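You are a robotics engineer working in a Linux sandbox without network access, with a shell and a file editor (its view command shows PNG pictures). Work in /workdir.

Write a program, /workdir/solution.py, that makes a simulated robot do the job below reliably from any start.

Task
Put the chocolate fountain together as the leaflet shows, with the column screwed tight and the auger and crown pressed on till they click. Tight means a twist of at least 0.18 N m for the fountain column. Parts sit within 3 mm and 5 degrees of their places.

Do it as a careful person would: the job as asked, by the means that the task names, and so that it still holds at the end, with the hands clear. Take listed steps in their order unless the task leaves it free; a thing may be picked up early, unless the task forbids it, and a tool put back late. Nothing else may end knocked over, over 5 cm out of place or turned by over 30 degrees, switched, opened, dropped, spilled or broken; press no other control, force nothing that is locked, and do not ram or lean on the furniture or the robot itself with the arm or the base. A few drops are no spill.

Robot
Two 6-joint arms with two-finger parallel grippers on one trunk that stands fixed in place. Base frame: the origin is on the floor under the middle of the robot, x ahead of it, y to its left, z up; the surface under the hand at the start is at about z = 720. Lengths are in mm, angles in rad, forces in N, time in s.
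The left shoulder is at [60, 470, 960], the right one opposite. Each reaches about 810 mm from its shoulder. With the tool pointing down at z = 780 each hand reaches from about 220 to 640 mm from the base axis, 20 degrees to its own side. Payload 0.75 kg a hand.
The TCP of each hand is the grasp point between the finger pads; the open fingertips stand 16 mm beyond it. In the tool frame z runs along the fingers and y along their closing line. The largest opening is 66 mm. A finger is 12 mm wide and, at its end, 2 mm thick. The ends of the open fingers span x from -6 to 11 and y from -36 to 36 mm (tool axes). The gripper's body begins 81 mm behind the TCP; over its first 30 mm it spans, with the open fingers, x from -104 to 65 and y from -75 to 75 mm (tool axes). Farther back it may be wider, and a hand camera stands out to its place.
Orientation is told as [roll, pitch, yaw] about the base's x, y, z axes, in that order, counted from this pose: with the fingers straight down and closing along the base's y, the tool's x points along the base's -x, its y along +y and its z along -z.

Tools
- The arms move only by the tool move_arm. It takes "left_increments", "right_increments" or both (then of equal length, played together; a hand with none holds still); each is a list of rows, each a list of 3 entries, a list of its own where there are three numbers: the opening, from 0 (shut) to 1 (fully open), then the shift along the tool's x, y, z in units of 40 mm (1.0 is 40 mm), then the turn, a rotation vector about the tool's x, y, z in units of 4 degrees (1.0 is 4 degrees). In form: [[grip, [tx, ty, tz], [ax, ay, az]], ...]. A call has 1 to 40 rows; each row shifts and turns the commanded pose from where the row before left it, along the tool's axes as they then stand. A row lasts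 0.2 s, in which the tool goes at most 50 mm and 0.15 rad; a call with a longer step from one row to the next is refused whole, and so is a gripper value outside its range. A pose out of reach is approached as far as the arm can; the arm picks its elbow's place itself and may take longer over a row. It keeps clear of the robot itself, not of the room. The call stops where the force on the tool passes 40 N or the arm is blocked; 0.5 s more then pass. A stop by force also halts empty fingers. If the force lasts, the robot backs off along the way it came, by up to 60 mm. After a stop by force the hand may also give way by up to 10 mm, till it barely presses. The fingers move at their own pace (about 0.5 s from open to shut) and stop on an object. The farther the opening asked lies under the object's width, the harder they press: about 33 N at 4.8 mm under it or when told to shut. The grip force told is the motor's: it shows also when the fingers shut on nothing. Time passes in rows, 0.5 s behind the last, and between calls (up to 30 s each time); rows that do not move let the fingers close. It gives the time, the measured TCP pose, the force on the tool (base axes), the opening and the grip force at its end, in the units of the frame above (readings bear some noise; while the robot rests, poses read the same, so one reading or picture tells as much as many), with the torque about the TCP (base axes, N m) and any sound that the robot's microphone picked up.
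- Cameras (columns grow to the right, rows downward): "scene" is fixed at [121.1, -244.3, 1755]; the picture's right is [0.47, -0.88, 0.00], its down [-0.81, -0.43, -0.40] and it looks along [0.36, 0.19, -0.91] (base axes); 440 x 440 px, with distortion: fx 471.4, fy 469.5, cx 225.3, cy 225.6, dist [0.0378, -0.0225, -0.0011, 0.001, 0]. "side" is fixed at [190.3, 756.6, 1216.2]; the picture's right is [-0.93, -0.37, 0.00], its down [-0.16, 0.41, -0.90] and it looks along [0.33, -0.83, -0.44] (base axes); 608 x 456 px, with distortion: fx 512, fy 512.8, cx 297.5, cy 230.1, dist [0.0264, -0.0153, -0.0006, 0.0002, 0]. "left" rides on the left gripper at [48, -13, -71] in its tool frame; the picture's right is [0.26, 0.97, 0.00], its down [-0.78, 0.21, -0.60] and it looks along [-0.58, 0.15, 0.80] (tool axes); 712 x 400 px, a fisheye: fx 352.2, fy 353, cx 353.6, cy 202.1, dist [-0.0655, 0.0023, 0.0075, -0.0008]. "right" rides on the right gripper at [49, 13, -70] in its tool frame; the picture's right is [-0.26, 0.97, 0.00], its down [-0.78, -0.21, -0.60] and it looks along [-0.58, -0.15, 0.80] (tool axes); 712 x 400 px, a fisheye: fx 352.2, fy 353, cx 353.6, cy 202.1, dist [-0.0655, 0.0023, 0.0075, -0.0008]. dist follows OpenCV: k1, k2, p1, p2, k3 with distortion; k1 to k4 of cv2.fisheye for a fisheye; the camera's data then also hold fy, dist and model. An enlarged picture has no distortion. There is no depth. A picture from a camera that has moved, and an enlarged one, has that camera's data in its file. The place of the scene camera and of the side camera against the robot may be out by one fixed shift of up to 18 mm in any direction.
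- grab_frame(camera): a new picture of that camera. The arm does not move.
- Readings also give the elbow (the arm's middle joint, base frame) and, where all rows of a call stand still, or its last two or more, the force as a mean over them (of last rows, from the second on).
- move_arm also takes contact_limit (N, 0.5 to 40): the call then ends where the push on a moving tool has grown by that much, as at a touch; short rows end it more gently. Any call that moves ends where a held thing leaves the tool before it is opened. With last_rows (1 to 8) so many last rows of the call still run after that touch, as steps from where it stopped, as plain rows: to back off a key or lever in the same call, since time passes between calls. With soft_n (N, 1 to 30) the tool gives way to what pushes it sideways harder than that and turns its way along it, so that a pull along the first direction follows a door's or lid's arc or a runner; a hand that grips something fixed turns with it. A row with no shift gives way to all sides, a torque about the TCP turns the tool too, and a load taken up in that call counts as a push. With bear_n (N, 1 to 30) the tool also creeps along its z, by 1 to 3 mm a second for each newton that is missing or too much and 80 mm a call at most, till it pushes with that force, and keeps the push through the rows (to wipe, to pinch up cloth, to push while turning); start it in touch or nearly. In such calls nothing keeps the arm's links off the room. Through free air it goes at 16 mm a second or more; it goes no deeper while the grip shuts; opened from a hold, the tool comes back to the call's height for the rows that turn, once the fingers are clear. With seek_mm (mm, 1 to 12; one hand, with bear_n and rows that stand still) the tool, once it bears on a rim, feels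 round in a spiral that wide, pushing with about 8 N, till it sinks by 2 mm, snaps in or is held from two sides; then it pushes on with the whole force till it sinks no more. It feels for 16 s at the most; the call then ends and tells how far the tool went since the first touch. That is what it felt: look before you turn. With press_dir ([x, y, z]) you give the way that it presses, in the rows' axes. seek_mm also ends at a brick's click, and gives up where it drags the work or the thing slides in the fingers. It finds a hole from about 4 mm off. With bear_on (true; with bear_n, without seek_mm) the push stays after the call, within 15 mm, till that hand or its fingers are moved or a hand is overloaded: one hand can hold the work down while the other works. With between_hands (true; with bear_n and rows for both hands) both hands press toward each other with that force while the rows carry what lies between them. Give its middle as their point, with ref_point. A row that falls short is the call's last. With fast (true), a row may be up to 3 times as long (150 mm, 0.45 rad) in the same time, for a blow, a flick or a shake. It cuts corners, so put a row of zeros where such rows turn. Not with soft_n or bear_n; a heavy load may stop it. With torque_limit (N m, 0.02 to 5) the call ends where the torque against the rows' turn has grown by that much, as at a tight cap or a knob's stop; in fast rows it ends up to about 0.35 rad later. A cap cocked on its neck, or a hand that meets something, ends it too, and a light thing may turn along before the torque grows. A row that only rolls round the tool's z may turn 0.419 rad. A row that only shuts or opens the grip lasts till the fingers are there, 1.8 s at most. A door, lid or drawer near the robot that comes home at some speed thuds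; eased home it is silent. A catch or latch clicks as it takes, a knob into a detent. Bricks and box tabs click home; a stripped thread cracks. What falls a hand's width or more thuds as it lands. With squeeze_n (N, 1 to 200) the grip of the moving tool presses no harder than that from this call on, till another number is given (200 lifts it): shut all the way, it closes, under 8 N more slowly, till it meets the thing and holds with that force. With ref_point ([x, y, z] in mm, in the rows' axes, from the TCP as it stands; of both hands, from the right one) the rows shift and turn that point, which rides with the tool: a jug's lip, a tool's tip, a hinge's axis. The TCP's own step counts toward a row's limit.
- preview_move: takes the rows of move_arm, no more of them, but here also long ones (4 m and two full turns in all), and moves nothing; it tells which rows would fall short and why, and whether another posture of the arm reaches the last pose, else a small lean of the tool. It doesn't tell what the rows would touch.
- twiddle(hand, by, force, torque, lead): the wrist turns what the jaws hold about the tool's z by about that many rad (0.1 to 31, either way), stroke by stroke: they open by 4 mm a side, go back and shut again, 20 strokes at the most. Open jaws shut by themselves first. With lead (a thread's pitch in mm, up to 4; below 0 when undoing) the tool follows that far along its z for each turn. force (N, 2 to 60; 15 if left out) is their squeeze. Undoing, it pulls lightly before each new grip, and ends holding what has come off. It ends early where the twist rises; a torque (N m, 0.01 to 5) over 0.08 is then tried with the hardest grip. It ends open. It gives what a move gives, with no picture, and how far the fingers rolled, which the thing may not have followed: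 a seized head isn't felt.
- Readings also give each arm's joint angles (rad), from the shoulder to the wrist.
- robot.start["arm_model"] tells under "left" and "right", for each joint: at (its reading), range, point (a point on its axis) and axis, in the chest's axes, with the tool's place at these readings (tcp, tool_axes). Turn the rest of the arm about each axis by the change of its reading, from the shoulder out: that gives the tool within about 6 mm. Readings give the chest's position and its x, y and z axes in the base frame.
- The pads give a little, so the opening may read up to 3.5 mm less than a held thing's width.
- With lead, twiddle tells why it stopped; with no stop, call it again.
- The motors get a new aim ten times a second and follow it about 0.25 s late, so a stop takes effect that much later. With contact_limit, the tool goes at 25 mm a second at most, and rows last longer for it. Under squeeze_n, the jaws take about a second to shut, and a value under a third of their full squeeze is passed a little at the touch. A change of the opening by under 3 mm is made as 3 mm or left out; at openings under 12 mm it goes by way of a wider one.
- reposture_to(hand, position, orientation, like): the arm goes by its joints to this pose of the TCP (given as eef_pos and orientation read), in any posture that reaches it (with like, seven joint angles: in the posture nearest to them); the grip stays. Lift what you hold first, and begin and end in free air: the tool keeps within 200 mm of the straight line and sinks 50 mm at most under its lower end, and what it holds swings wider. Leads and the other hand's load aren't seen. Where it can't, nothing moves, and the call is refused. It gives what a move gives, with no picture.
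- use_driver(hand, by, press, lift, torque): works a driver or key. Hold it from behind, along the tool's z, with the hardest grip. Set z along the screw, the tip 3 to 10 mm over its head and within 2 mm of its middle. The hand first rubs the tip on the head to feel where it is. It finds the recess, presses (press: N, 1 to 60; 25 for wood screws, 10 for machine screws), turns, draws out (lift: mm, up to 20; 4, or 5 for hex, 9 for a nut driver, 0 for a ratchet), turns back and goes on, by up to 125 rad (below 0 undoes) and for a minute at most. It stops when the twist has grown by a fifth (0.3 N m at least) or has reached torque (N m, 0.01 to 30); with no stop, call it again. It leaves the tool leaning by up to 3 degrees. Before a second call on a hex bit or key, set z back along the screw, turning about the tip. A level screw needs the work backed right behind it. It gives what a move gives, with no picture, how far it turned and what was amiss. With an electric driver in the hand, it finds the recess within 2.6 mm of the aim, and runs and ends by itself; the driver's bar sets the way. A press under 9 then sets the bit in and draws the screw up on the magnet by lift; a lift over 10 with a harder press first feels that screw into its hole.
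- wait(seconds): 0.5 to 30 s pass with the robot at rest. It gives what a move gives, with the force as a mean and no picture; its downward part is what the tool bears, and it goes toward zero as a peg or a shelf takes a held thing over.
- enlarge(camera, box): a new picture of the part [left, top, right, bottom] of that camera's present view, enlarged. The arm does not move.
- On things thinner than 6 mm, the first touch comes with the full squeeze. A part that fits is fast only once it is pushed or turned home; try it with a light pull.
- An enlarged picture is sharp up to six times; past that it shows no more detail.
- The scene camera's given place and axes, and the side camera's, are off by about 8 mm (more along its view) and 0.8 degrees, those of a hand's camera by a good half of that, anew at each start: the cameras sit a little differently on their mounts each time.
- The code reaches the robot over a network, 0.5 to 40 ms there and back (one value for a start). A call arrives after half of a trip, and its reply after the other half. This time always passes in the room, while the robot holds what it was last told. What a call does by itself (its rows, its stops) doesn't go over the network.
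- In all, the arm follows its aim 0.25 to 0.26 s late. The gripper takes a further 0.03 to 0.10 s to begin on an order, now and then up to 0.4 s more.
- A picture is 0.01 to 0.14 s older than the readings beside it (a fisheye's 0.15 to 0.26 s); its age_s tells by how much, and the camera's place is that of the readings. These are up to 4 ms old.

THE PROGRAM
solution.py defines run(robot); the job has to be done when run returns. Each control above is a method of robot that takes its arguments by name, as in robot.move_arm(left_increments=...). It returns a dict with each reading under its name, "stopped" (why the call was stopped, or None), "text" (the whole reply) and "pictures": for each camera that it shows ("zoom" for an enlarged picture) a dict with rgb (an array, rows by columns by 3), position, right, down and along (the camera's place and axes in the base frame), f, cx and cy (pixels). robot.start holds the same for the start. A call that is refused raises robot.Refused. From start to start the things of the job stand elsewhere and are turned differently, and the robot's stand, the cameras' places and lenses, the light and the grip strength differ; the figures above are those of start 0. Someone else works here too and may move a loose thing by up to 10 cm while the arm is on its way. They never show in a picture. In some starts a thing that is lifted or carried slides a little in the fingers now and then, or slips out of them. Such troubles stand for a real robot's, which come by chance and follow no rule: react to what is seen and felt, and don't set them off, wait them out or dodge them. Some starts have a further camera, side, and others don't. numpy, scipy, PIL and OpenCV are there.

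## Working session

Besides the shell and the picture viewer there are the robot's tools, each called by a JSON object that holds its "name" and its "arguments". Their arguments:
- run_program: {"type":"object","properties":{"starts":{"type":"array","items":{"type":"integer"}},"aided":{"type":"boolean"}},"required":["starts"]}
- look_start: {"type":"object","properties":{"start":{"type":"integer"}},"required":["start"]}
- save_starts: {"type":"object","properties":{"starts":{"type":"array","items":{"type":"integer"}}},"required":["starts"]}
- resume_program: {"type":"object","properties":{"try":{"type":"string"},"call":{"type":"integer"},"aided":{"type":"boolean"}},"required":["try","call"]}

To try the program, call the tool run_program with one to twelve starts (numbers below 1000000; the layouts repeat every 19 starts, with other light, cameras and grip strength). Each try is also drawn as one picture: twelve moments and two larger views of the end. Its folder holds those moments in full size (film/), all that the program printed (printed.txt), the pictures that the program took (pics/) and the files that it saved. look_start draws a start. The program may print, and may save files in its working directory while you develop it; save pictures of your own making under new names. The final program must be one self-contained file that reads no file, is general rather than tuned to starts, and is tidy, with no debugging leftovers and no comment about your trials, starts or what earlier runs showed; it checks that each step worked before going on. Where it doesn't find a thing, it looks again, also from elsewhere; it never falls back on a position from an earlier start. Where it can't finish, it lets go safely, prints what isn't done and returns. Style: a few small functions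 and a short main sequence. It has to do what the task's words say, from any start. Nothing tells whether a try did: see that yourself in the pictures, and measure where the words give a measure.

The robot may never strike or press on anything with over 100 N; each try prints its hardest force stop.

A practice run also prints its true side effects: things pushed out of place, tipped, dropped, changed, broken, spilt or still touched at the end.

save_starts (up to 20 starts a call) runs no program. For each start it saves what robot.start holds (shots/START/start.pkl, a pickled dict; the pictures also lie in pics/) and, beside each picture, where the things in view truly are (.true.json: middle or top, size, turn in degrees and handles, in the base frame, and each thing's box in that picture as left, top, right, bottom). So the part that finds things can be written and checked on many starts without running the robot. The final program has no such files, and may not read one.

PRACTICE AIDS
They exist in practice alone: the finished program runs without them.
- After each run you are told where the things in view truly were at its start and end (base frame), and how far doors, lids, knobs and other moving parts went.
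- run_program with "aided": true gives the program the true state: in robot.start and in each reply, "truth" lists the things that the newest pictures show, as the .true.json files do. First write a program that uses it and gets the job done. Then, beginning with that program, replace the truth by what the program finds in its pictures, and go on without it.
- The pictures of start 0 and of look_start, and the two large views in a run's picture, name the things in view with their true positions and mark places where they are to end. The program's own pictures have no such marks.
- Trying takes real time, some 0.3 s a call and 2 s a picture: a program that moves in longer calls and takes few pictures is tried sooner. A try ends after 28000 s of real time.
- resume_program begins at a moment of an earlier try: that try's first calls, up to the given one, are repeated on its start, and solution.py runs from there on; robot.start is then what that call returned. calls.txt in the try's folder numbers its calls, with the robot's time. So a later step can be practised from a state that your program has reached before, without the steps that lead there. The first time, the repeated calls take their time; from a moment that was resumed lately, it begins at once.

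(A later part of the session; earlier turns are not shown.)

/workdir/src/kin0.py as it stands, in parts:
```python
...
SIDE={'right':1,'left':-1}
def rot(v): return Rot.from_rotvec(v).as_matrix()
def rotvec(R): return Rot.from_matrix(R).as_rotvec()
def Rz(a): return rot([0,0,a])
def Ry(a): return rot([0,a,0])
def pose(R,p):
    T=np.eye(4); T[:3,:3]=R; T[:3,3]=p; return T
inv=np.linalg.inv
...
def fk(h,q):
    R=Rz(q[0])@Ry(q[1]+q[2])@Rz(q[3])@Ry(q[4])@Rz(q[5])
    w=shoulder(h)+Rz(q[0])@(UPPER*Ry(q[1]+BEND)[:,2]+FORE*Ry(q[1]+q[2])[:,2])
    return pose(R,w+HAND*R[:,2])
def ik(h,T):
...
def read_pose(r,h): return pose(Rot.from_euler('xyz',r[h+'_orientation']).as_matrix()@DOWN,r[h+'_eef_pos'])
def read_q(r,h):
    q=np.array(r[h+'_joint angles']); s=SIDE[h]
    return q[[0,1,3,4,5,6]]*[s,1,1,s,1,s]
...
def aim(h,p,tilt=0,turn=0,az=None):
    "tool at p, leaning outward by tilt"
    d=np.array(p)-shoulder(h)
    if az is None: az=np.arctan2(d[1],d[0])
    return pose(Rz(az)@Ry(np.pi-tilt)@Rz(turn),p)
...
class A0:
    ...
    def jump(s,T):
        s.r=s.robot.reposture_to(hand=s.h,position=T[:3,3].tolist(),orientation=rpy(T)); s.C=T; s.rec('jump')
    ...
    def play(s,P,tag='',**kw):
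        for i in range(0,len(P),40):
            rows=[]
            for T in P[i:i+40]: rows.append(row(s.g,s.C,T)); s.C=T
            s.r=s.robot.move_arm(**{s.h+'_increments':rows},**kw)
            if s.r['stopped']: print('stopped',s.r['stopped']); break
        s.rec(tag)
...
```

View /workdir/tmp/a.png

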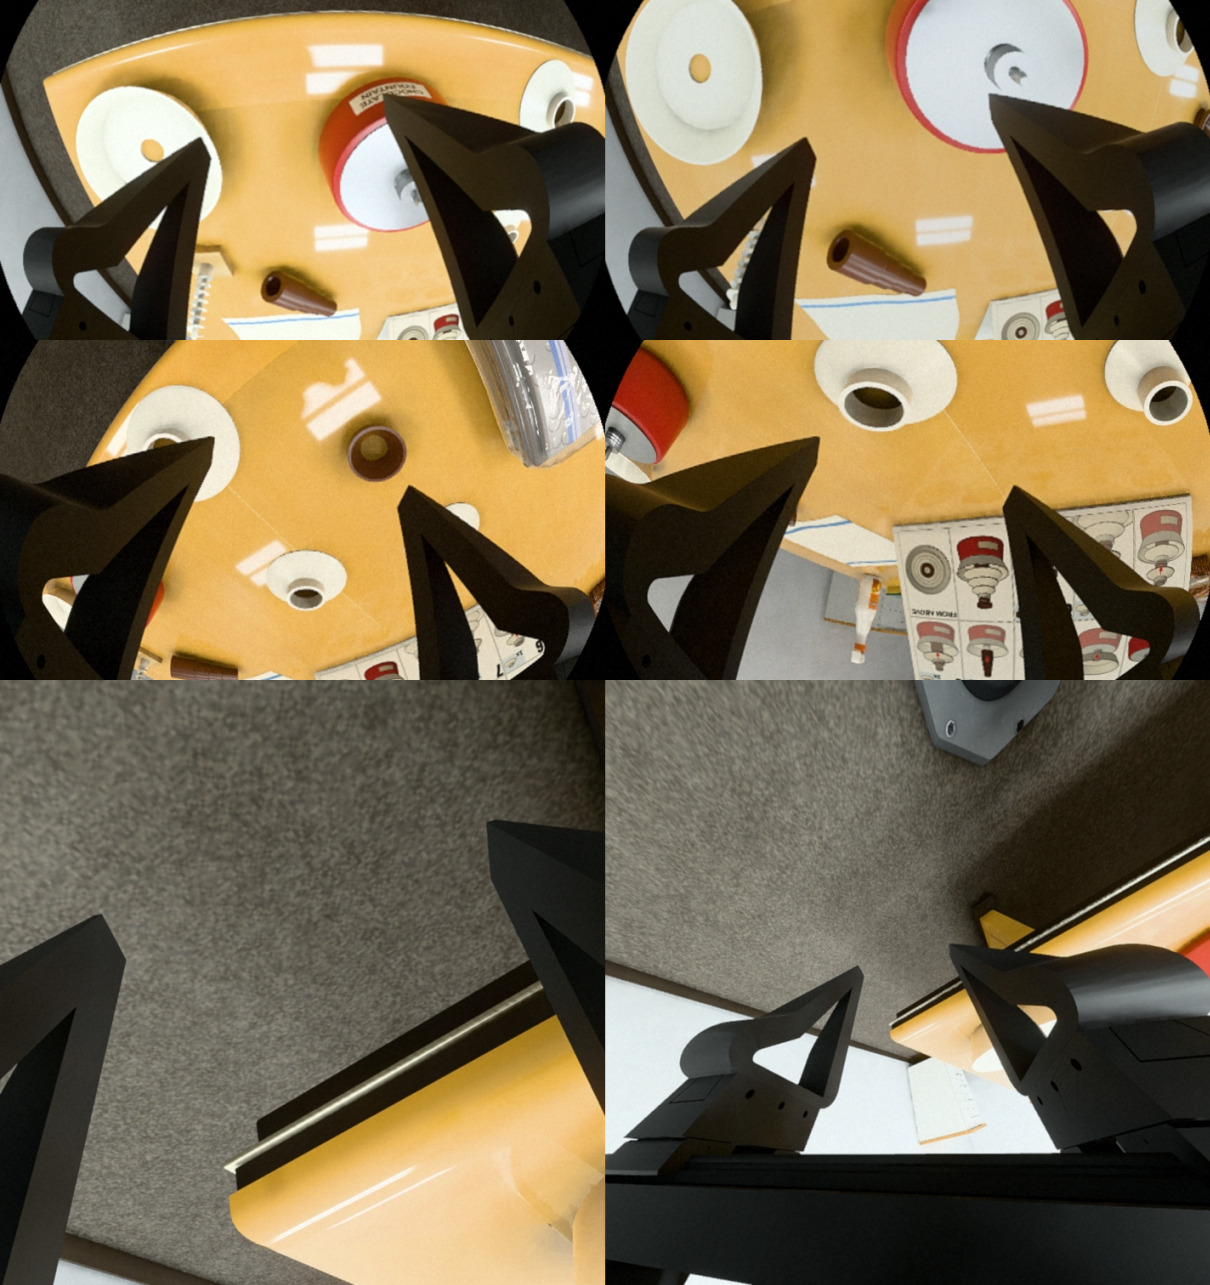

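```bash
cd /workdir; cat >> src/kin0.py <<'EOF'
def jline(h,A,B,step=35,ang=0.12):
    qa,qb=ik(h,A),ik(h,B); n=1
    while True:
        P=[fk(h,qa+(qb-qa)*k/n) for k in range(n+1)]
        if all(np.linalg.norm(a[:3,3]-b[:3,3])<step and np.linalg.norm(rotvec(a[:3,:3].T@b[:3,:3]))<ang for a,b in zip(P,P[1:])): return P[1:]
        n+=1
EOF
cat > src/e2.py <<'EOF'
def run(robot):
    R=A0(robot,'right'); L=A0(robot,'left')
    rng=np.random.default_rng(1)
    L.jump(aim('left',[250,560,1080])); R.jump(aim('right',[250,-560,1080]))
    r=robot.grab_frame(camera='scene'); truth={t['name']:t for t in robot.start['truth']+r['truth']}
    fixed=[('scene','all',r['pictures']['scene'])]
    fixed.append(('scene','zall',robot.enlarge(camera='scene',box=[0,0,440,440])['pictures']['zoom']))
    for cam in ('scene','side'):
        p=robot.start['pictures'][cam]
        for n,t in truth.items():
            if 'fountain' not in n: continue
            d=np.array(t['centre'])-p['position']; z=d@p['along']
            u=p['f']*(d@p['right'])/z+p['cx']; v=p['fy']*(d@p['down'])/z+p['cy']; w=(max(t['size'])/2+35)*p['f']/z
            try: fixed.append((cam,n,robot.enlarge(camera=cam,box=[int(u-w),int(v-w),int(u+w),int(v+w)])['pictures']['zoom']))
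            except Exception as e: print(n,e)
    pics=[]
    def shot(A,box,tag='v'):
        pics.append((A.h,tag,A.log[-1],robot.enlarge(camera=A.h,box=box)['pictures']['zoom']))
    cs=np.array([t['centre'] for n,t in truth.items() if 'tier' in n or 'bas' in n])
    for A in (R,L):
        h=A.h; n=0
        while n<16:
            c=cs[rng.integers(len(cs))]
            tilt=rng.choice([0,0,.3,.6,-.3]); turn=rng.uniform(-1.5,1.5)*rng.integers(2)
            T=aim(h,c,tilt,turn)@pose(rot([rng.normal()*.2*rng.integers(2),0,0]),[0,0,0])
            T=T@pose(np.eye(3),np.array([.5,0,-.85])*rng.uniform(120,330))
            q=ik(h,T)
            if q is None or q[4]<.45 or q[2]<.5 or q[2]>2.6 or T[2,3]<885 or abs(q[3])>1.2 or T[0,3]<220 or T[0,3]>620: continue
            P=jline(h,A.C,T)
            if min(x[2,3] for x in P)<880: continue
            A.play(P+[T,T,T],'view'); shot(A,[130,0,582,400]); n+=1
        shot(A,[200,50,500,250],'f')
        for g in (.5,0):
            A.g=g; A.play([A.C]*5,'g'); shot(A,[200,50,500,250],'f')
        A.g=1
        A.play(jline(h,A.C,aim(h,[250,-560*SIDE[h],1080])))
    pickle.dump((truth,fixed,pics,R.log,L.log),open('log.pkl','wb'))
EOF
./mk kin0 e2
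```

```text
(no output)
```

{"name": "run_program", "arguments": {"starts": [8,0,13,2], "aided": true}}

```text
start 8: the program ran to its end; ended at 113 s after 96 calls; force stops 0; side effects: none; picture: runs/006_start8/film.png
truly, at the start (base frame, mm): fountain base middle [384.0, -165.0, 765.0], turned 0.0 degrees; fountain basin middle [373.0, -386.0, 738.0], turned 145.0 degrees; large fountain tier middle [456.0, 58.0, 735.0], turned -180.0 degrees; middle fountain tier middle [585.0, -47.0, 735.0], turned -15.0 degrees; small fountain tier middle [638.0, 123.0, 735.0], turned -53.0 degrees; fountain auger middle [616.0, -439.0, 790.0], turned 91.0 degrees; fountain column middle [619.0, -196.0, 742.0], turned -168.0 degrees; fountain crown middle [450.0, 190.0, 732.0], turned 40.0 degrees
truly, at the end (base frame, mm): fountain base middle [384.0, -165.0, 765.0], turned 0.0 degrees; fountain basin middle [373.0, -386.0, 738.0], turned 145.0 degrees; large fountain tier middle [456.0, 58.0, 735.0], turned -180.0 degrees; middle fountain tier middle [585.0, -47.0, 735.0], turned -15.0 degrees; small fountain tier middle [638.0, 123.0, 735.0], turned -53.0 degrees; fountain auger middle [616.0, -439.0, 790.0], turned 91.0 degrees; fountain column middle [619.0, -196.0, 742.0], turned -168.0 degrees; fountain crown middle [450.0, 190.0, 732.0], turned 40.0 degrees; tub lid middle [451.0, 723.0, 774.0], turned 122.0 degrees; wide stock bag middle [476.0, 474.0, 760.0], turned 80.0 degrees; food tub middle [451.0, 723.0, 746.0], turned 122.0 degrees; green tea sachet middle [477.0, 634.0, 723.0], turned 105.0 degrees

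start 0: the program ran to its end; ended at 107 s after 96 calls; force stops 0; side effects: none; picture: runs/006_start0/film.png
truly, at the start (base frame, mm): fountain base middle [584.0, -120.0, 765.0], turned -145.0 degrees; fountain basin middle [406.0, -358.0, 738.0], turned -167.0 degrees; large fountain tier middle [365.0, -18.0, 735.0], turned 71.0 degrees; middle fountain tier middle [527.0, 70.0, 735.0], turned 89.0 degrees; small fountain tier middle [547.0, 238.0, 735.0], turned -99.0 degrees; fountain auger middle [569.0, -385.0, 790.0], turned 109.0 degrees; fountain column middle [381.0, -203.0, 742.0], turned -178.0 degrees; fountain crown middle [388.0, 295.0, 732.0], turned -71.0 degrees; drying peg middle [569.0, -385.0, 733.0], turned 109.0 degrees
truly, at the end (base frame, mm): fountain base middle [584.0, -120.0, 765.0], turned -145.0 degrees; fountain basin middle [406.0, -358.0, 738.0], turned -167.0 degrees; large fountain tier middle [365.0, -18.0, 735.0], turned 71.0 degrees; middle fountain tier middle [527.0, 70.0, 735.0], turned 89.0 degrees; small fountain tier middle [547.0, 238.0, 735.0], turned -99.0 degrees; fountain auger middle [569.0, -385.0, 790.0], turned 109.0 degrees; fountain column middle [381.0, -203.0, 742.0], turned -178.0 degrees; fountain crown middle [388.0, 295.0, 732.0], turned -71.0 degrees; tub lid middle [410.0, 726.0, 774.0], turned 124.0 degrees; wide stock bag middle [446.0, 479.0, 760.0], turned 83.0 degrees; food tub middle [410.0, 726.0, 746.0], turned 124.0 degrees

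start 13: the program ran to its end; ended at 110 s after 96 calls; force stops 0; side effects: none; picture: runs/006_start13/film.png
truly, at the start (base frame, mm): fountain base middle [490.0, -107.0, 765.0], turned 174.0 degrees; fountain basin middle [398.0, -366.0, 738.0], turned 43.0 degrees; large fountain tier middle [406.0, 89.0, 735.0], turned 146.0 degrees; middle fountain tier middle [578.0, 135.0, 735.0], turned 104.0 degrees; small fountain tier middle [648.0, 274.0, 735.0], turned 174.0 degrees; fountain auger middle [571.0, -399.0, 790.0], turned 61.0 degrees; fountain column middle [648.0, -236.0, 742.0], turned 117.0 degrees; fountain crown middle [468.0, 328.0, 732.0], turned -159.0 degrees
truly, at the end (base frame, mm): fountain base middle [490.0, -107.0, 765.0], turned 174.0 degrees; fountain basin middle [398.0, -366.0, 738.0], turned 43.0 degrees; large fountain tier middle [406.0, 89.0, 735.0], turned 146.0 degrees; middle fountain tier middle [578.0, 135.0, 735.0], turned 104.0 degrees; small fountain tier middle [648.0, 274.0, 735.0], turned 174.0 degrees; fountain auger middle [571.0, -399.0, 790.0], turned 61.0 degrees; fountain column middle [648.0, -236.0, 742.0], turned 117.0 degrees; fountain crown middle [468.0, 328.0, 732.0], turned -159.0 degrees; wide stock bag middle [445.0, 516.0, 760.0], turned 84.0 degrees; tub lid middle [405.0, 763.0, 774.0], turned 125.0 degrees; food tub middle [405.0, 763.0, 746.0], turned 125.0 degrees

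start 2: the program ran to its end; ended at 106 s after 96 calls; force stops 0; side effects: none; picture: runs/006_start2/film.png
truly, at the start (base frame, mm): fountain base middle [368.0, 52.0, 765.0], turned 1.0 degrees; fountain basin middle [454.0, -361.0, 738.0], turned 96.0 degrees; large fountain tier middle [391.0, -176.0, 735.0], turned 124.0 degrees; middle fountain tier middle [584.0, 5.0, 735.0], turned 45.0 degrees; small fountain tier middle [585.0, 144.0, 735.0], turned 129.0 degrees; fountain auger middle [658.0, -440.0, 790.0], turned 97.0 degrees; fountain column middle [566.0, -197.0, 742.0], turned -149.0 degrees; fountain crown middle [389.0, 231.0, 732.0], turned 142.0 degrees; wide stock bag middle [396.0, 456.0, 760.0], turned 90.0 degrees; drying peg middle [658.0, -440.0, 733.0], turned 97.0 degrees
truly, at the end (base frame, mm): fountain base middle [400.0, -36.0, 765.0], turned 1.0 degrees; fountain basin middle [454.0, -361.0, 738.0], turned 96.0 degrees; large fountain tier middle [391.0, -176.0, 735.0], turned 124.0 degrees; middle fountain tier middle [584.0, 5.0, 735.0], turned 45.0 degrees; small fountain tier middle [585.0, 144.0, 735.0], turned 129.0 degrees; fountain auger middle [658.0, -440.0, 790.0], turned 97.0 degrees; fountain column middle [566.0, -197.0, 742.0], turned -149.0 degrees; fountain crown middle [389.0, 231.0, 732.0], turned 142.0 degrees; tub lid middle [331.0, 697.0, 774.0], turned 131.0 degrees; wide stock bag middle [396.0, 456.0, 760.0], turned 90.0 degrees; food tub middle [331.0, 697.0, 746.0], turned 131.0 degrees; green tea sachet middle [371.0, 613.0, 723.0], turned 115.0 degrees
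```

```bash
cd /workdir; ls -la runs/006_start*/log.pkl; mkdir -p data; python3 -c "
exec(open('src/kin0.py').read())
for s in (8,0,13,2):
    truth,fixed,pics,Rl,Ll=pickle.load(open(f'runs/006_start{s}/log.pkl','rb'))
    if s==13:
        ims=[cv2.resize(p['rgb'][:,:,::-1],(330,330),interpolation=cv2.INTER_AREA) for c,n,p in fixed if c=='scene'][2:]
        f=[cv2.resize(p['rgb'][:,:,::-1],(330,330),interpolation=cv2.INTER_AREA) for h,t,l,p in pics if t=='f'][:4]
        cv2.imwrite('tmp/a.png',np.vstack([np.hstack(ims[:4]),np.hstack(ims[4:]),np.hstack(f)]))
    for x in fixed+pics: x[-1]['rgb']=cv2.imencode('.jpg',x[-1]['rgb'],[1,98,cv2.IMWRITE_JPEG_SAMPLING_FACTOR,cv2.IMWRITE_JPEG_SAMPLING_FACTOR_444])[1]
    pickle.dump((truth,fixed,pics,Rl,Ll),open(f'data/cal{s}.pkl','wb'))
"; ls -la data; rm runs/006_start*/log.pkl; df -h . | tail -1
```

```text
-rw-r--r-- 1 agent agent 70397368 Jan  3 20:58 runs/006_start0/log.pkl
-rw-r--r-- 1 agent agent 70394664 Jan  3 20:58 runs/006_start13/log.pkl
-rw-r--r-- 1 agent agent 70400203 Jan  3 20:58 runs/006_start2/log.pkl
-rw-r--r-- 1 agent agent 70398903 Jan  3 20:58 runs/006_start8/log.pkl
total 46916
drwxr-xr-x  2 agent agent     4096 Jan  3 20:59 .
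drwxr-xr-x 10 agent agent     4096 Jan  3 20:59 ..
-rw-r--r--  1 agent agent 11131937 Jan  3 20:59 cal0.pkl
-rw-r--r--  1 agent agent 11484050 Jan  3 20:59 cal13.pkl
-rw-r--r--  1 agent agent 13182180 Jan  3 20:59 cal2.pkl
-rw-r--r--  1 agent agent 12228659 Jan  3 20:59 cal8.pkl
/dev/vda        252G  1.7G   80G   3% /
```

View /workdir/tmp/a.png

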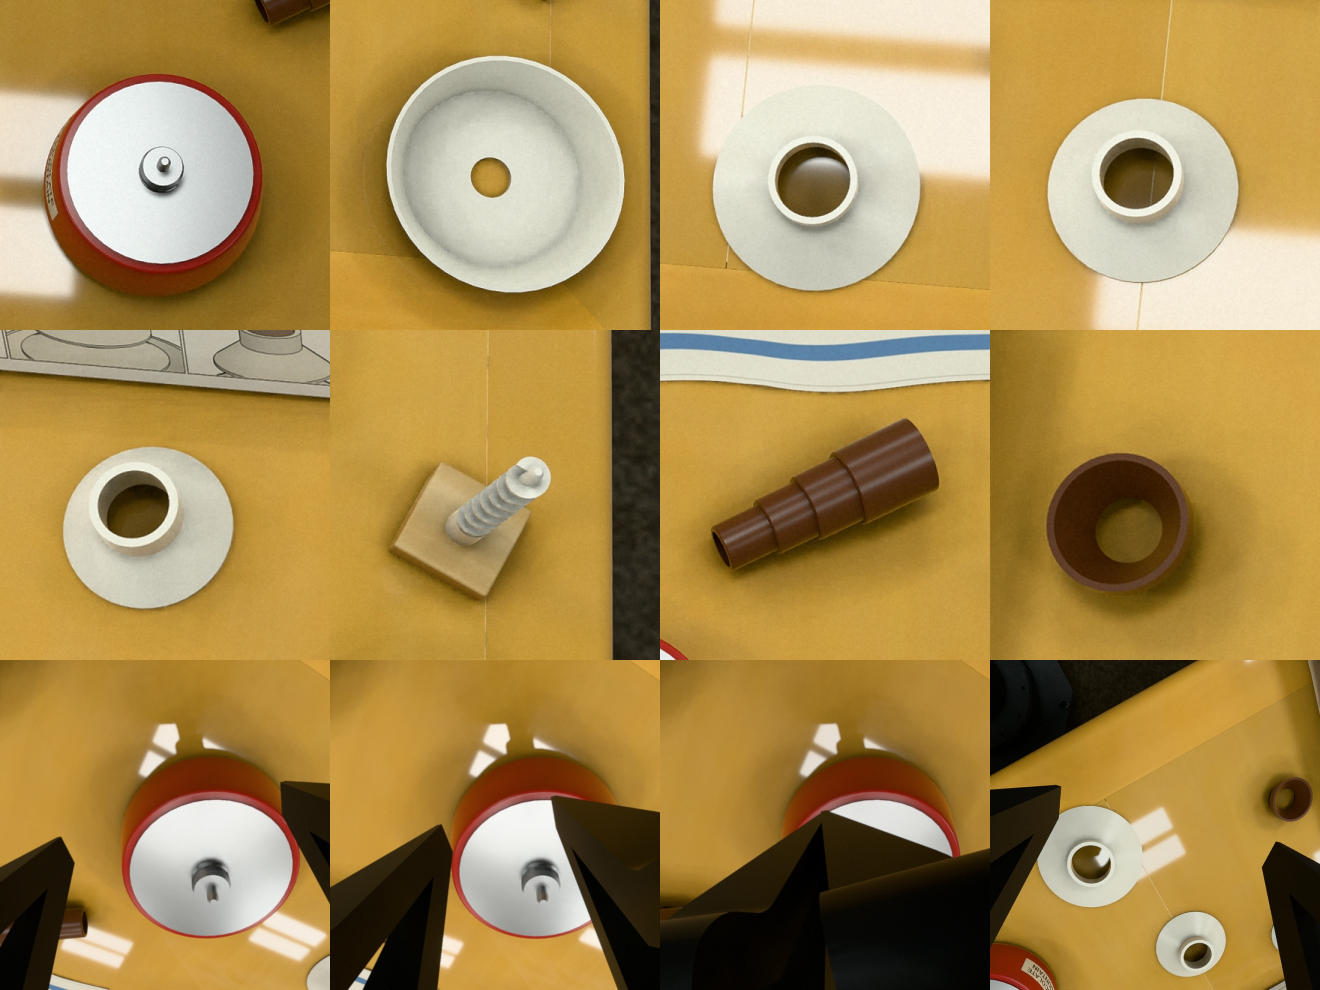

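```bash
cd /workdir
cat > dev.py <<'EOF'
exec(open('/workdir/src/kin0.py').read())
from scipy.optimize import least_squares
NAMES={'fountain base':'base','fountain basin':'basin','large fountain tier':'large tier','middle fountain tier':'middle tier','small fountain tier':'small tier','fountain auger':'auger','fountain column':'column','fountain crown':'crown'}
def load_cal(s):
    truth,fixed,pics,Rl,Ll=pickle.load(open(f'/workdir/data/cal{s}.pkl','rb'))
    for x in fixed+pics: x[-1]['rgb']=cv2.imdecode(x[-1]['rgb'],1)
    return {NAMES[k]:v for k,v in truth.items() if k in NAMES},[(c,NAMES.get(n,n),p) for c,n,p in fixed],pics
def sheet(ims,cols,size=None,path='/workdir/tmp/a.png'):
    if size: ims=[cv2.resize(i,(size,size),interpolation=cv2.INTER_AREA) for i in ims]
    ims=list(ims)
    while len(ims)%cols: ims.append(ims[0]*0)
    cv2.imwrite(path,np.vstack([np.hstack(ims[j:j+cols]) for j in range(0,len(ims),cols)])[:,:,::-1])
EOF
cat > geo.py <<'EOF'
exec(open('dev.py').read())
# profile vertices: r,z,flag(circle is an edge), sil flag for the segment that follows
G={
'base':[(0,0,0,0),(72,0,0,0),(74,3,0,0),(74,8,0,1),(68.5,53,0,0),(65,57.5,0,0),(61,57.5,0,0),(61,59.5,1,0),(13.5,59.5,1,1),(13.5,74,0,0),(12.5,76.5,1,0),(4,76.5,0,1),(4,87,0,0),(2,90,1,0),(0,90,0,0)],
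'basin':[(14.5,0,0,0),(67,0,1,1),(84,36,1,0),(81.3,36,1,0),(65,3,0,0),(14.5,3,1,0)],
'large tier':[(59,0,0,0),(61,0,0,0),(61,1.5,1,1),(26,17,1,1),(26,31,1,0),(22,31,1,0),(22,15,1,0)],
'middle tier':[(47,0,0,0),(49,0,0,0),(49,1.5,1,1),(22.7,17,1,1),(22.7,31,1,0),(18.7,31,1,0),(18.7,15,1,0)],
'small tier':[(36,0,0,0),(38,0,0,0),(38,1.5,1,1),(19.6,17,1,1),(19.6,31,1,0),(15.6,31,1,0),(15.6,15,1,0)],
'crown':[(15,0,0,0),(18.5,0,1,1),(18.5,9,0,1),(25.5,16,1,1),(25.5,24,1,0),(23,24,1,0),(12,11,1,0),(12,9,0,0),(15,9,0,0)],
'column':[(18,0,1,0),(24,0,1,1),(24,49,1,0),(21,49,0,1),(21,76,1,0),(17.8,76,0,1),(17.8,102,1,0),(14.5,102,0,1),(14.5,132,1,0),(12,132,1,0),(12,20,0,0),(14,18,0,0),(14,5,0,0)],
'auger':[(0,0,0,0),(10.5,0,1,1),(10.5,19,1,0),(4,19,0,1),(4,109,0,0),(2,112,1,0),(0,112,0,0)]}
def hidden(prof,P,eye,eps=.7):
    a=prof[:,:2]; b=np.roll(a,-1,0); D=eye-P; L=np.linalg.norm(D,axis=1)[:,None]; D=D/L
    dz=b[:,1]-a[:,1]; dz=np.where(abs(dz)<.02,.02,dz); k=(b[:,0]-a[:,0])/dz
    r0=a[:,0]+k*(P[:,2:]-a[:,1]); r1=k*D[:,2:]
    A=(D[:,:2]**2).sum(1)[:,None]-r1**2; B=(P[:,:2]*D[:,:2]).sum(1)[:,None]-r0*r1; C=(P[:,:2]**2).sum(1)[:,None]-r0**2
    out=np.zeros(len(P),bool)
    with np.errstate(all='ignore'):
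        root=np.sqrt(B*B-A*C)
        for t in ((-B+root)/A,(-B-root)/A):
            u=(P[:,2:]+t*D[:,2:]-a[:,1])/dz
            out|=((t>eps)&(t<L)&(u>=0)&(u<=1)).any(1)
    return out
def samples(prof,eye):
    S=[]; rho=np.hypot(*eye[:2]); az=np.arctan2(eye[1],eye[0])
    for i,(r,z,c,s) in enumerate(prof):
        if c: S+=[(i,i,0,a,0) for a in np.linspace(0,2*np.pi,int(np.clip(r*3,12,120)),endpoint=False)]
        if s:
            r2,z2=prof[i+1,:2]; k=(r2-r)/(z2-z); c=(r+k*(eye[2]-z))/rho
            if abs(c)<1: S+=[(i,i+1,u,az+sg*np.arccos(c),1) for sg in (1,-1) for u in np.linspace(.1,.9,max(4,int(np.hypot(r2-r,z2-z)/1.5)))]
    S=np.array(S); return S[~hidden(prof,pts(prof,S)[0],eye)]
def pts(prof,S):
    a=prof[S[:,0].astype(int),:2]; b=prof[S[:,1].astype(int),:2]; m=a+(b-a)*S[:,2:3]; c,s=np.cos(S[:,3]),np.sin(S[:,3]); d=b-a
    t=np.where(S[:,4:]>0,np.c_[d[:,0]*c,d[:,0]*s,d[:,1]],np.c_[-s,c,0*c])
    return np.c_[m[:,0]*c,m[:,0]*s,m[:,1]],t/np.linalg.norm(t,axis=1)[:,None]
def campose(p): return pose(Rot.from_matrix(np.c_[p['right'],p['down'],p['along']]).as_matrix(),p['position'])
def proj(p,M,P):
    X=P@M[:3,:3].T+M[:3,3]; return X[:,:2]/np.maximum(X[:,2:],1)*p['f']+[p['cx'],p['cy']]
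def lab(p):
    if 'lab' not in p: p['lab']=cv2.GaussianBlur(cv2.cvtColor(p['rgb'].astype(np.float32)/255,cv2.COLOR_RGB2Lab),(0,0),1.0)
    return p['lab']
def resp(p,uv,n,s):
    t=n[:,::-1]*[1,-1]; g=0
    for o in (-2,0,2):
        m=(uv+o*t)[:,None]+s[None,:,None]*n[:,None]
        f=lambda d: cv2.remap(lab(p),(m+d*n[:,None]).astype(np.float32),None,cv2.INTER_LINEAR,borderMode=cv2.BORDER_REPLICATE)
        g=g+(f(.75)-f(-.75))/4.5
    return np.linalg.norm(g,axis=2)
def match(p,M,P,t,w):
    uv=proj(p,M,P); d=proj(p,M,P+.1*t)-uv; n=d[:,::-1]*[1,-1]/(1e-9+np.linalg.norm(d,axis=1)[:,None])
    s=np.arange(-w*2,w*2+.1,.25); r=resp(p,uv,n,s); k=(r*np.exp(-(s/w)**2/2)).argmax(1)
    H=p['rgb'].shape; ok=(r[np.arange(len(k)),k]>.8)&(uv>4).all(1)&(uv<[H[1]-4,H[0]-4]).all(1)
    return uv+s[k][:,None]*n,n,ok
def shift(p,M,P,t,W=110,st=2):
    uv=proj(p,M,P); d=proj(p,M,P+.1*t)-uv; n=d[:,::-1]*[1,-1]/(1e-9+np.linalg.norm(d,axis=1)[:,None])
    L=cv2.GaussianBlur(lab(p),(0,0),1.2); gx=cv2.Sobel(L,-1,1,0)/8; gy=cv2.Sobel(L,-1,0,1)/8
    pad=lambda a: np.pad(a,W*2+2)
    xx,xy,yy=pad((gx*gx).sum(2)),pad((gx*gy).sum(2)),pad((gy*gy).sum(2)); m=xx+yy+2; c2=(xx-yy)/m; s2=2*xy/m
    sc=0
    for (u,v),(a,b) in zip(np.round(uv).astype(int),n):
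        if -W<u<L.shape[1]+W and -W<v<L.shape[0]+W:
            sl=np.s_[v+W+2:v+3*W+3:st,u+W+2:u+3*W+3:st]; sc=sc+c2[sl]*(a*a-b*b)+s2[sl]*2*a*b
    j,i=np.unravel_index(np.argmax(sc),sc.shape); return np.array([i,j])*st-W,sc.max()/len(uv)
def draw(p,M,prof,im=None):
    im=p['rgb'].copy() if im is None else im
    for u in proj(p,M,pts(prof,samples(prof,inv(M)[:3,3]))[0]): cv2.circle(im,tuple(np.round(np.clip(u,-9,9999)*16).astype(int)),16,(0,255,255),-1,cv2.LINE_AA,4)
    return im
if __name__=='__main__':
  D=[load_cal(s)[:2] for s in (8,0,13,2)]; ims=[]; OUT={}
  for name,prof in G.items():
    prof=np.array(prof,float); V=[]; p0=prof.copy()
    for si,(truth,fixed) in enumerate(D):
        t=truth[name]
        for c,n,p in fixed:
            if n!=name: continue
            opts=[np.eye(3)] if name!='column' else ([Rz(a)@Ry(np.radians(96)) for a in np.radians(np.arange(0,360,4))] if c=='scene' else [best[2]])
            best=(-1,)
            for R in opts:
                M=inv(campose(p))@pose(R,np.array(t['centre'])-R[:,2]*t['size'][2]/2)
                d,sc=shift(p,M,*pts(prof,samples(prof,inv(M)[:3,3])))
                M[:2,3]+=d*M[2,3]/p['f']
                if sc>best[0]: best=(sc,M,R)
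            if name=='column' and c=='scene': print('column dir',np.degrees(np.arctan2(best[2][1,2],best[2][0,2])),t['yaw'])
            if best[0]>.3: V.append([p,best[1],c])
    for w in (4,3,2,1.5,1.5,1.5):
        obs=[]
        for p,M,c in V:
            S=samples(prof,inv(M)[:3,3]); e,n,ok=match(p,M,*pts(prof,S),w); obs.append((S[ok],e[ok],n[ok]))
        K=len(prof)
        def unp(x):
            pr=prof.copy(); pr[:,:2]+=x[:2*K].reshape(K,2)
            return pr,[pose(rot(y[3:]*.01)@M[:3,:3],M[:3,3]+[y[0],y[1],0]+y[2]*M[:3,3]/M[2,3]) for (p,M,c),y in zip(V,x[2*K:].reshape(-1,6))]
        def f(x):
            pr,Ms=unp(x); y=x[2*K:].reshape(-1,6)
            return np.concatenate([((proj(v[0],M,pts(pr,S)[0])-e)*n).sum(1) for v,M,(S,e,n) in zip(V,Ms,obs)]+[(pr-p0)[:,:2].ravel()*.3,y[:,2]*.3,y[:,3:].ravel()*(.2 if name=='column' else .7)]+[[y[:,2].mean()]]*200)
        o=least_squares(f,np.zeros(2*K+6*len(V)),loss='soft_l1',f_scale=.5,max_nfev=6); prof,Ms=unp(o.x)
        for v,M in zip(V,Ms): v[1]=M
    print(name,len(V),np.median(abs(o.fun)).round(2),[(round(float(r),1),round(float(z),1)) for r,z,_,_ in prof]); OUT[name]=prof
    v=[v for v in V if v[2]=='side'][0]; ims.append(cv2.resize(draw(v[0],v[1],prof),(480,360),interpolation=cv2.INTER_AREA))
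  sheet(ims,3); pickle.dump(OUT,open('data/prof.pkl','wb'))
EOF
time python3 geo.py
```

```text
base 7 0.02 [(0.0, 0.0), (72.0, 0.0), (74.0, 3.0), (73.4, 7.9), (67.2, 52.9), (65.0, 57.5), (61.0, 57.5), (60.0, 59.9), (13.8, 59.9), (13.8, 74.0), (12.4, 75.8), (3.9, 76.5), (3.9, 87.0), (2.0, 89.9), (0.0, 90.0)]
basin 7 0.01 [(14.5, 0.0), (66.9, -0.4), (83.8, 35.8), (83.8, 35.8), (65.0, 3.0), (14.6, 3.7)]
large tier 7 0.01 [(59.0, 0.0), (61.0, 0.0), (60.9, 2.0), (25.0, 17.7), (25.5, 30.9), (21.5, 30.9), (21.7, 13.7)]
middle tier 8 0.01 [(47.0, 0.0), (49.0, 0.0), (49.0, 2.0), (22.4, 18.0), (22.5, 31.0), (18.5, 31.0), (18.8, 13.7)]
small tier 8 0.01 [(36.0, 0.0), (38.0, 0.0), (38.0, 1.9), (19.4, 17.9), (19.5, 30.9), (15.5, 30.9), (15.7, 13.8)]
crown 8 0.02 [(15.0, 0.0), (18.5, 0.1), (18.6, 9.8), (25.1, 15.9), (25.4, 24.3), (22.7, 24.3), (12.1, 9.4), (12.0, 9.0), (15.0, 9.0)]
column dir -167.99999999999997 -168.0
column dir 180.0 -178.0
column dir 116.00000000000001 117.0
column dir -148.0 -149.0
column 7 0.23 [(17.7, -0.8), (23.8, 0.6), (24.0, 47.8), (21.0, 49.0), (20.9, 75.9), (18.0, 76.0), (17.9, 102.0), (15.2, 102.0), (14.8, 132.4), (11.4, 132.9), (12.0, 20.0), (14.0, 18.0), (14.0, 5.0)]
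auger 2 0.01 [(0.0, 0.0), (10.1, 0.4), (10.5, 18.5), (3.9, 19.0), (3.9, 109.0), (0.3, 112.1), (-0.0, 112.0)]
real	0m30.020s
user	0m40.762s
sys	0m2.728s
```

View /workdir/tmp/a.png

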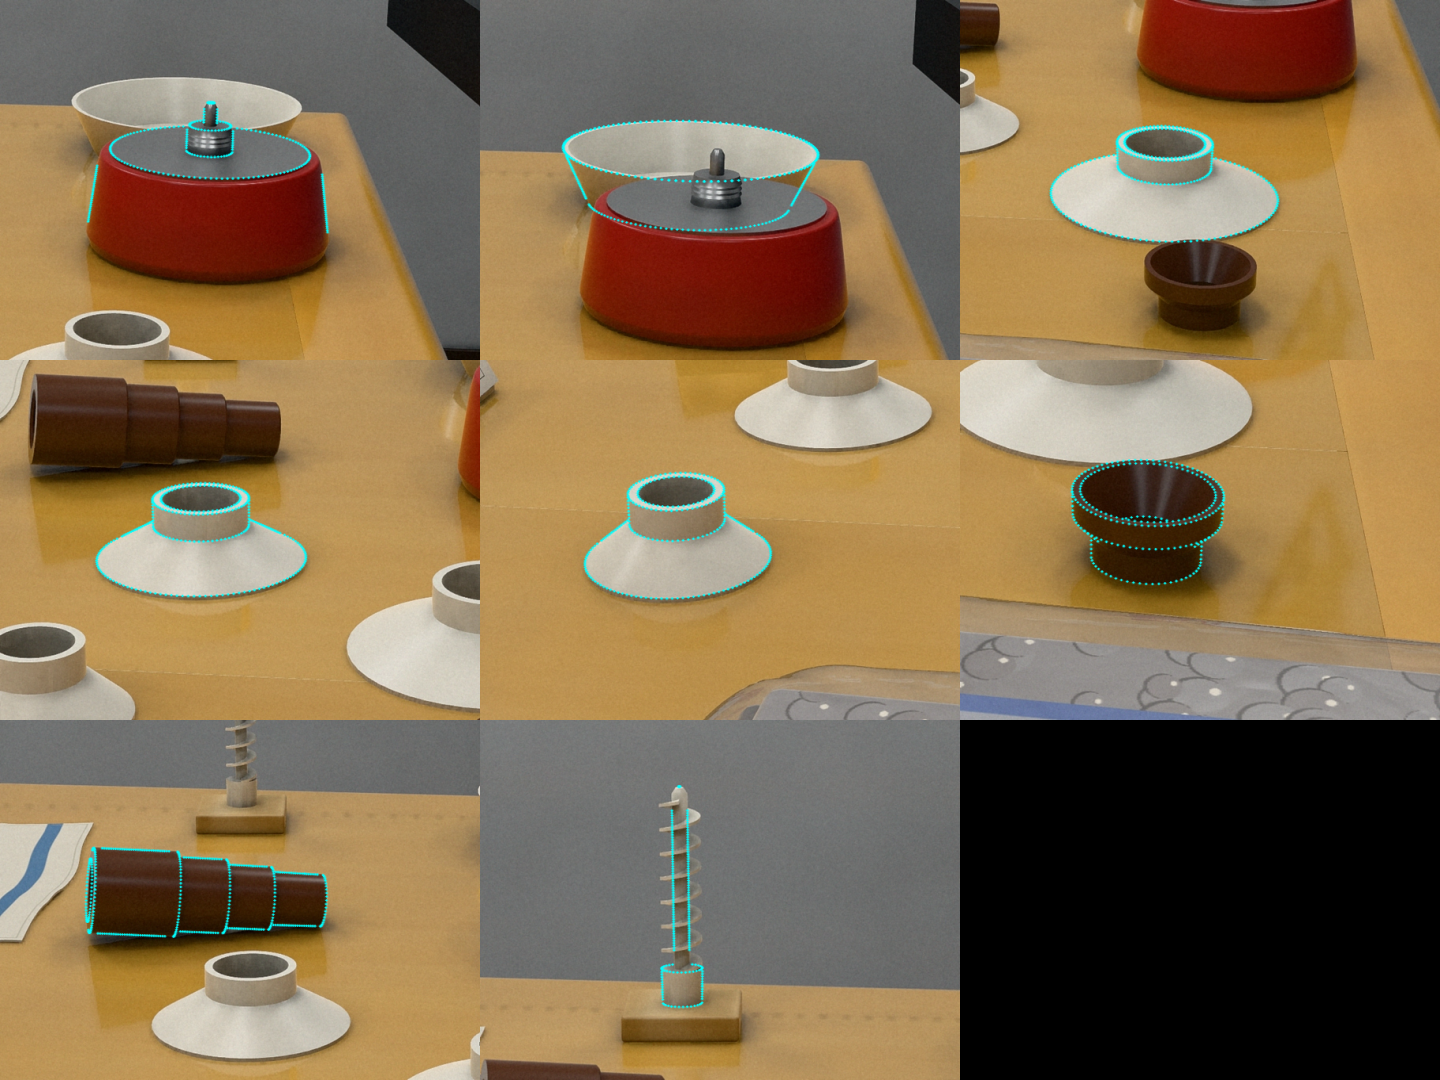

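```bash
cd /workdir
cat > cal.py <<'EOF'
__name__='x'; exec(open('geo.py').read())
PR=pickle.load(open('data/prof.pkl','rb')); PR['basin'][3,0]=81; PR['basin'][2,:2]=84,36
res=[]; ims=[]
for s in (8,0,13,2):
    truth,fixed,pics=load_cal(s)
    objs={n:pose(np.eye(3),[*t['centre'][:2],720]) for n,t in truth.items() if n not in('auger','column') and not(s==2 and n=='base')}
    for h,tag,(_,C,r),p in pics:
        if tag!='v': continue
        T=read_pose(r,h); Cm=campose(p); X=inv(T)@Cm
        def cloud(Cm):
            P=[];Tt=[];I=[]
            for k,(n,O) in enumerate(objs.items()):
                a,b=pts(PR[n],samples(PR[n],(inv(O)@Cm)[:3,3])); P.append(a+O[:3,3]); Tt.append(b); I+=[k]*len(a)
            P=np.vstack(P);Tt=np.vstack(Tt); uv=proj(p,inv(Cm),P); ok=(abs(uv-356)<400).all(1)
            return P[ok],Tt[ok],np.array(I)[ok]
        P,t,I=cloud(Cm); P=P[::2]; t=t[::2]
        uv=proj(p,inv(Cm),P); d=proj(p,inv(Cm),P+.1*t)-uv; n=d[:,::-1]*[1,-1]/np.linalg.norm(d,axis=1)[:,None]
        L=lab(p); gx=cv2.Sobel(L,-1,1,0)/8; gy=cv2.Sobel(L,-1,0,1)/8
        xx,xy,yy=(gx*gx).sum(2),(gx*gy).sum(2),(gy*gy).sum(2); m=xx+yy+4; F=np.dstack([(xx-yy)/m,2*xy/m]); N=np.c_[n[:,0]**2-n[:,1]**2,2*n[:,0]*n[:,1]]
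        cam=lambda x: T@pose(rot(x[3:]*np.pi/180),x[:3])@X
        rng=np.random.default_rng(0); xs=rng.normal(size=(1500,6))*[6,6,6,3,3,3]
        for sg in (6,4,3,2,1.5,1):
            Fb=cv2.GaussianBlur(F,(0,0),sg)
            U=np.array([proj(p,inv(cam(x)),P) for x in xs],np.float32)
            sc=(cv2.remap(Fb,U,None,cv2.INTER_LINEAR)*N).sum((1,2)); el=xs[np.argsort(-sc)[:25]]
            xs=np.vstack([el,rng.multivariate_normal(el[:8].mean(0),np.cov(el.T)*1.2,400)])
        x=el[0]
        dark=cv2.dilate((p['rgb'].max(2)<45).astype(np.uint8),np.ones((9,9)))
        for w in (3,2,1.5,1,1):
            P,t,I=cloud(cam(x)); e,n,ok=match(p,inv(cam(x)),P,t,w); ij=np.clip(e,0,711).astype(int); ok&=dark[ij[:,1],ij[:,0]]==0
            o=least_squares(lambda x:((proj(p,inv(cam(x)),P[ok])-e[ok])*n[ok]).sum(1),x,loss='cauchy',f_scale=.5); x=o.x
        no=(np.bincount(I[ok])>60).sum()
        res.append(dict(s=s,h=h,q=read_q(r,h),T=T,X=X,cam=cam(x),C=C,no=no,err=np.median(abs(o.fun)),r=r))
        if s in (8,13): print(s,h[0],read_q(r,h),'tool',x.round(1),no,np.median(abs(o.fun)).round(2))
pickle.dump(res,open('data/calres.pkl','wb'))
EOF
time python3 cal.py
```

```text
8 r [ 0.86  0.34  1.72  0.13  0.83 -0.15] tool [-5.8 -2.   4.7  0.8  0.2 -5.1] 4 0.01
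8 r [ 0.83  0.23  1.8   0.17  0.86 -0.18] tool [-6.  -2.   4.4  0.8  0.3 -5.1] 5 0.02
8 r [-0.04 -0.09  2.2   0.5   1.01 -1.89] tool [-5.  -0.6  3.7 -0.5  1.1 -5. ] 6 0.01
8 r [ 0.26 -0.23  2.42  0.01  0.98 -0.01] tool [-6.3 -3.2  2.9  1.1  0.1 -5.1] 1 0.02
8 r [ 0.93  0.26  1.78 -0.01  0.83  0.01] tool [-6.4 -1.8  4.   0.8  0.1 -5.1] 5 0.01
8 r [ 0.45  0.26  1.5   0.    1.42 -1.58] tool [-5.5 -2.6  3.2  0.   1.4 -4.5] 4 0.03
8 r [ 0.68  0.86  0.71  0.    1.59 -0.01] tool [-7.1 -1.   3.1  1.6  0.2 -4.2] 3 0.02
8 r [ 0.93  0.88  0.76  0.    1.52 -0.  ] tool [-6.5 -2.1  4.1  1.3  0.2 -4.3] 4 0.01
8 r [ 0.61  0.7   0.85  0.07  1.62 -0.06] tool [-6.6 -1.2  3.5  1.5  0.3 -4.2] 3 0.02
8 r [ 0.93  0.75  0.88 -0.    1.53 -0.04] tool [-6.7 -1.9  4.2  1.4  0.2 -4.3] 5 0.01
8 r [ 0.71  0.51  1.44 -0.02  1.52 -0.34] tool [-6.5 -2.9  3.4  1.4  0.6 -4.3] 5 0.01
8 r [ 0.56  0.67  1.26  0.21  0.66 -1.3 ] tool [-8.4 -1.2  4.7  0.   0.8 -5.2] 3 0.01
8 r [ 1.06  0.77  0.87 -0.17  1.55  0.13] tool [-6.9 -2.2  3.5  1.3 -0.1 -4.3] 5 0.01
8 r [ 0.95  0.49  1.09 -0.13  1.56 -0.29] tool [-6.9 -2.5  3.4  1.3  0.5 -4.4] 5 0.01
8 r [ 0.68  0.79  0.76 -0.    1.62 -0.  ] tool [-6.9 -1.1  2.9  1.5  0.2 -4.2] 3 0.01
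8 r [ 0.17 -0.27  2.22  0.32  1.15 -1.08] tool [-4.5 -2.   3.4  0.5  1.2 -4.8] 6 0.02
8 l [-0.85  0.39  1.49  0.06  1.29 -0.06] tool [ 1.9 -7.9  1.3  3.  -0.8 -2.8] 4 0.01
8 l [-0.81  0.46  1.64  0.31  0.5  -1.9 ] tool [-4.3 -2.1  0.1  0.1  0.8 -4.7] 3 0.01
8 l [-1.1   0.35  1.53  0.    1.01 -0.  ] tool [ 1.  -6.2 -0.1  2.2 -1.  -3.6] 3 0.02
8 l [-0.75  0.12  2.06 -0.02  0.69  0.26] tool [ 0.7 -4.1 -0.8  1.1 -1.5 -4.5] 4 0.01
8 l [-0.54  0.15  1.82  0.    0.89 -0.  ] tool [-0.2 -4.5 -1.5  2.  -1.  -3.9] 3 0.01
8 l [-0.54  0.23  1.78  0.    0.86 -0.  ] tool [-0.1 -3.7 -1.4  1.9 -1.1 -4. ] 3 0.01
8 l [-1.31  0.46  1.67  0.26  0.47 -1.32] tool [-1.3 -0.6  0.7  0.4  0.5 -4.6] 5 0.03
8 l [-0.7   0.36  1.51 -0.12  1.33  0.14] tool [-0.1 -7.7 -1.   2.9 -1.6 -2.7] 4 0.01
8 l [-0.8   0.47  1.45 -0.    1.25  0.01] tool [ 1.  -6.9  0.6  2.9 -1.2 -3. ] 4 0.01
8 l [-0.37  0.99  0.57 -0.26  1.65  0.15] tool [-0.2 -4.8 -3.2  3.1 -1.9 -1.5] 3 0.02
8 l [-0.55  0.62  0.87 -0.    1.68 -0.  ] tool [ 0.5 -5.6 -0.1  3.3 -1.1 -1.3] 3 0.01
8 l [-0.78  0.53  1.45 -0.12  1.16 -0.25] tool [ 0.9 -6.2 -0.5  3.  -0.5 -3.3] 4 0.01
8 l [-0.48  0.43  1.61 -0.1   0.84  0.12] tool [-0.5 -2.6 -2.   1.8 -1.5 -4.1] 3 0.01
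8 l [-0.48  0.43  1.61 -0.02  0.84  0.29] tool [ 0.4 -2.  -1.2  1.6 -1.7 -4.1] 3 0.02
8 l [-0.49  0.32  1.61 -0.11  0.96  1.64] tool [ 1.2 -2.7 -1.3 -1.6 -2.8 -3.8] 6 0.01
8 l [-0.54  0.29  1.72 -0.01  0.86  0.01] tool [-0.  -3.5 -1.3  2.  -1.1 -4. ] 3 0.01
13 r [ 0.94  0.33  1.74  0.13  0.81 -0.16] tool [-0.5 -2.7 -2.7  0.4  0.8  0.5] 5 0.02
13 r [ 0.92  0.21  1.82  0.17  0.85 -0.18] tool [-0.4 -2.6 -3.   0.4  0.8  0.5] 5 0.01
13 r [ 0.12  0.19  1.87  0.47  0.98 -1.65] tool [-2.  -1.4 -1.3 -0.6  0.3  0.6] 6 0.02
13 r [ 0.29 -0.14  2.32  0.    0.98 -0.01] tool [ -9.1 -14.1   0.8   1.    1.5  -7.3] 1 0.36
13 r [ 1.03  0.25  1.79 -0.01  0.82  0.02] tool [-0.7 -3.  -2.7  0.5  0.7  0.5] 5 0.02
13 r [ 0.46  0.72  0.73 -0.    1.71 -1.52] tool [-1.3 -0.7 -1.9 -0.3  0.5  1. ] 6 0.03
13 r [ 1.02  0.86  0.79  0.    1.51 -0.01] tool [ 0.1 -3.  -2.9  0.7  0.7  0.8] 5 0.02
13 r [ 1.01  0.76  0.9   0.    1.52 -0.04] tool [-0.1 -2.9 -2.8  0.7  0.7  0.8] 5 0.02
13 r [ 1.15  0.76  0.89 -0.17  1.54  0.13] tool [-0.3 -3.3 -3.3  0.7  0.6  0.8] 5 0.02
13 r [ 1.03  0.47  1.12 -0.13  1.54 -0.29] tool [ 0.5 -2.9 -3.1  0.4  0.7  0.8] 5 0.03
13 r [ 0.29  0.07  1.86  0.3   1.13 -0.89] tool [-1.9 -2.9 -2.2 -0.3  0.9  0.6] 5 0.02
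13 r [ 0.98  0.71  0.94  0.06  1.51 -0.05] tool [-0.1 -3.1 -3.   0.6  0.7  0.7] 5 0.02
13 r [ 0.7   0.5   1.41  0.    1.27 -0.01] tool [-1.5 -2.7 -1.9  0.8  0.7  0.6] 3 0.02
13 r [ 0.3  -0.21  2.33 -0.    1.04  0.  ] tool [-2.6 10.8  4.4  1.3 -0.3  6.7] 1 0.34
13 r [ 0.7  -0.15  2.14  0.    0.88  0.  ] tool [-2.  -3.3 -2.   0.5  0.8  0.5] 4 0.04
13 r [0.7  0.46 1.42 0.   1.28 0.  ] tool [-1.1 -3.  -2.2  0.8  0.7  0.6] 3 0.03
13 l [-0.76 -0.05  2.26 -0.03  0.64  0.26] tool [ 2.4  3.7  1.5 -1.4  3.5 -0.8] 6 0.01
13 l [-0.95  0.71  1.01  0.1   1.77 -0.22] tool [-2.1  6.8 -2.2 -4.7  1.8 -4.8] 4 0.01
13 l [-0.32  0.01  2.01 -0.    0.86 -0.  ] tool [-2.  -1.  -1.4 -3.1  3.  -1.4] 2 0.02
13 l [-0.33  0.07  1.99 -0.    0.81  0.  ] tool [-0.9  0.8 -0.  -2.4  2.6 -1.4] 2 0.02
13 l [-1.13  0.46  1.66  0.25  0.46 -1.3 ] tool [-1.9  5.6  5.5 -3.1 -0.8 -0.3] 4 0.01
13 l [-0.46  0.46  1.2  -0.    1.5   0.48] tool [ 0.6  1.9 -1.6 -2.1  4.1 -3.6] 4 0.0
13 l [-0.71  0.18  1.74 -0.12  1.27  0.16] tool [ 0.5  6.1  0.2 -3.3  3.6 -2.9] 4 0.01
13 l [-0.83  0.29  1.73 -0.01  1.14  0.01] tool [ 0.   7.2  0.  -3.7  2.9 -2.3] 4 0.0
13 l [-0.13  0.7   1.11 -0.26  1.41  0.23] tool [-0.1 -1.  -0.2 -2.9  3.7 -3.4] 3 0.01
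13 l [-0.5   0.65  1.13 -0.    1.4   0.41] tool [ 0.9  2.4 -1.3 -2.3  4.  -3.3] 4 0.01
13 l [-0.32  0.39  1.23  0.    1.55  0.  ] tool [-2.3  1.1 -2.8 -3.6  2.7 -3.8] 2 0.01
13 l [-0.81  0.37  1.72 -0.13  1.05 -0.23] tool [-1.1  6.7  1.2 -4.2  2.  -2.2] 3 0.01
13 l [-0.26  0.27  1.86 -0.11  0.75  0.14] tool [-0.1 -2.3  0.3 -2.1  3.3 -1.2] 2 0.02
13 l [-0.25  0.27  1.86 -0.04  0.75  0.31] tool [-0.6 -1.9 -0.1 -1.5  3.4 -1.2] 2 0.02
13 l [-0.48  0.15  1.85 -0.13  0.9   1.7 ] tool [ 1.5 -3.2  1.4  3.7  2.9 -1.5] 5 0.01
13 l [-0.83  0.55  0.92 -0.    1.99  0.01] tool [-0.9  4.  -2.3 -3.9  2.8 -5.5] 4 0.01
real	0m36.610s
user	0m37.510s
sys	0m0.490s
```

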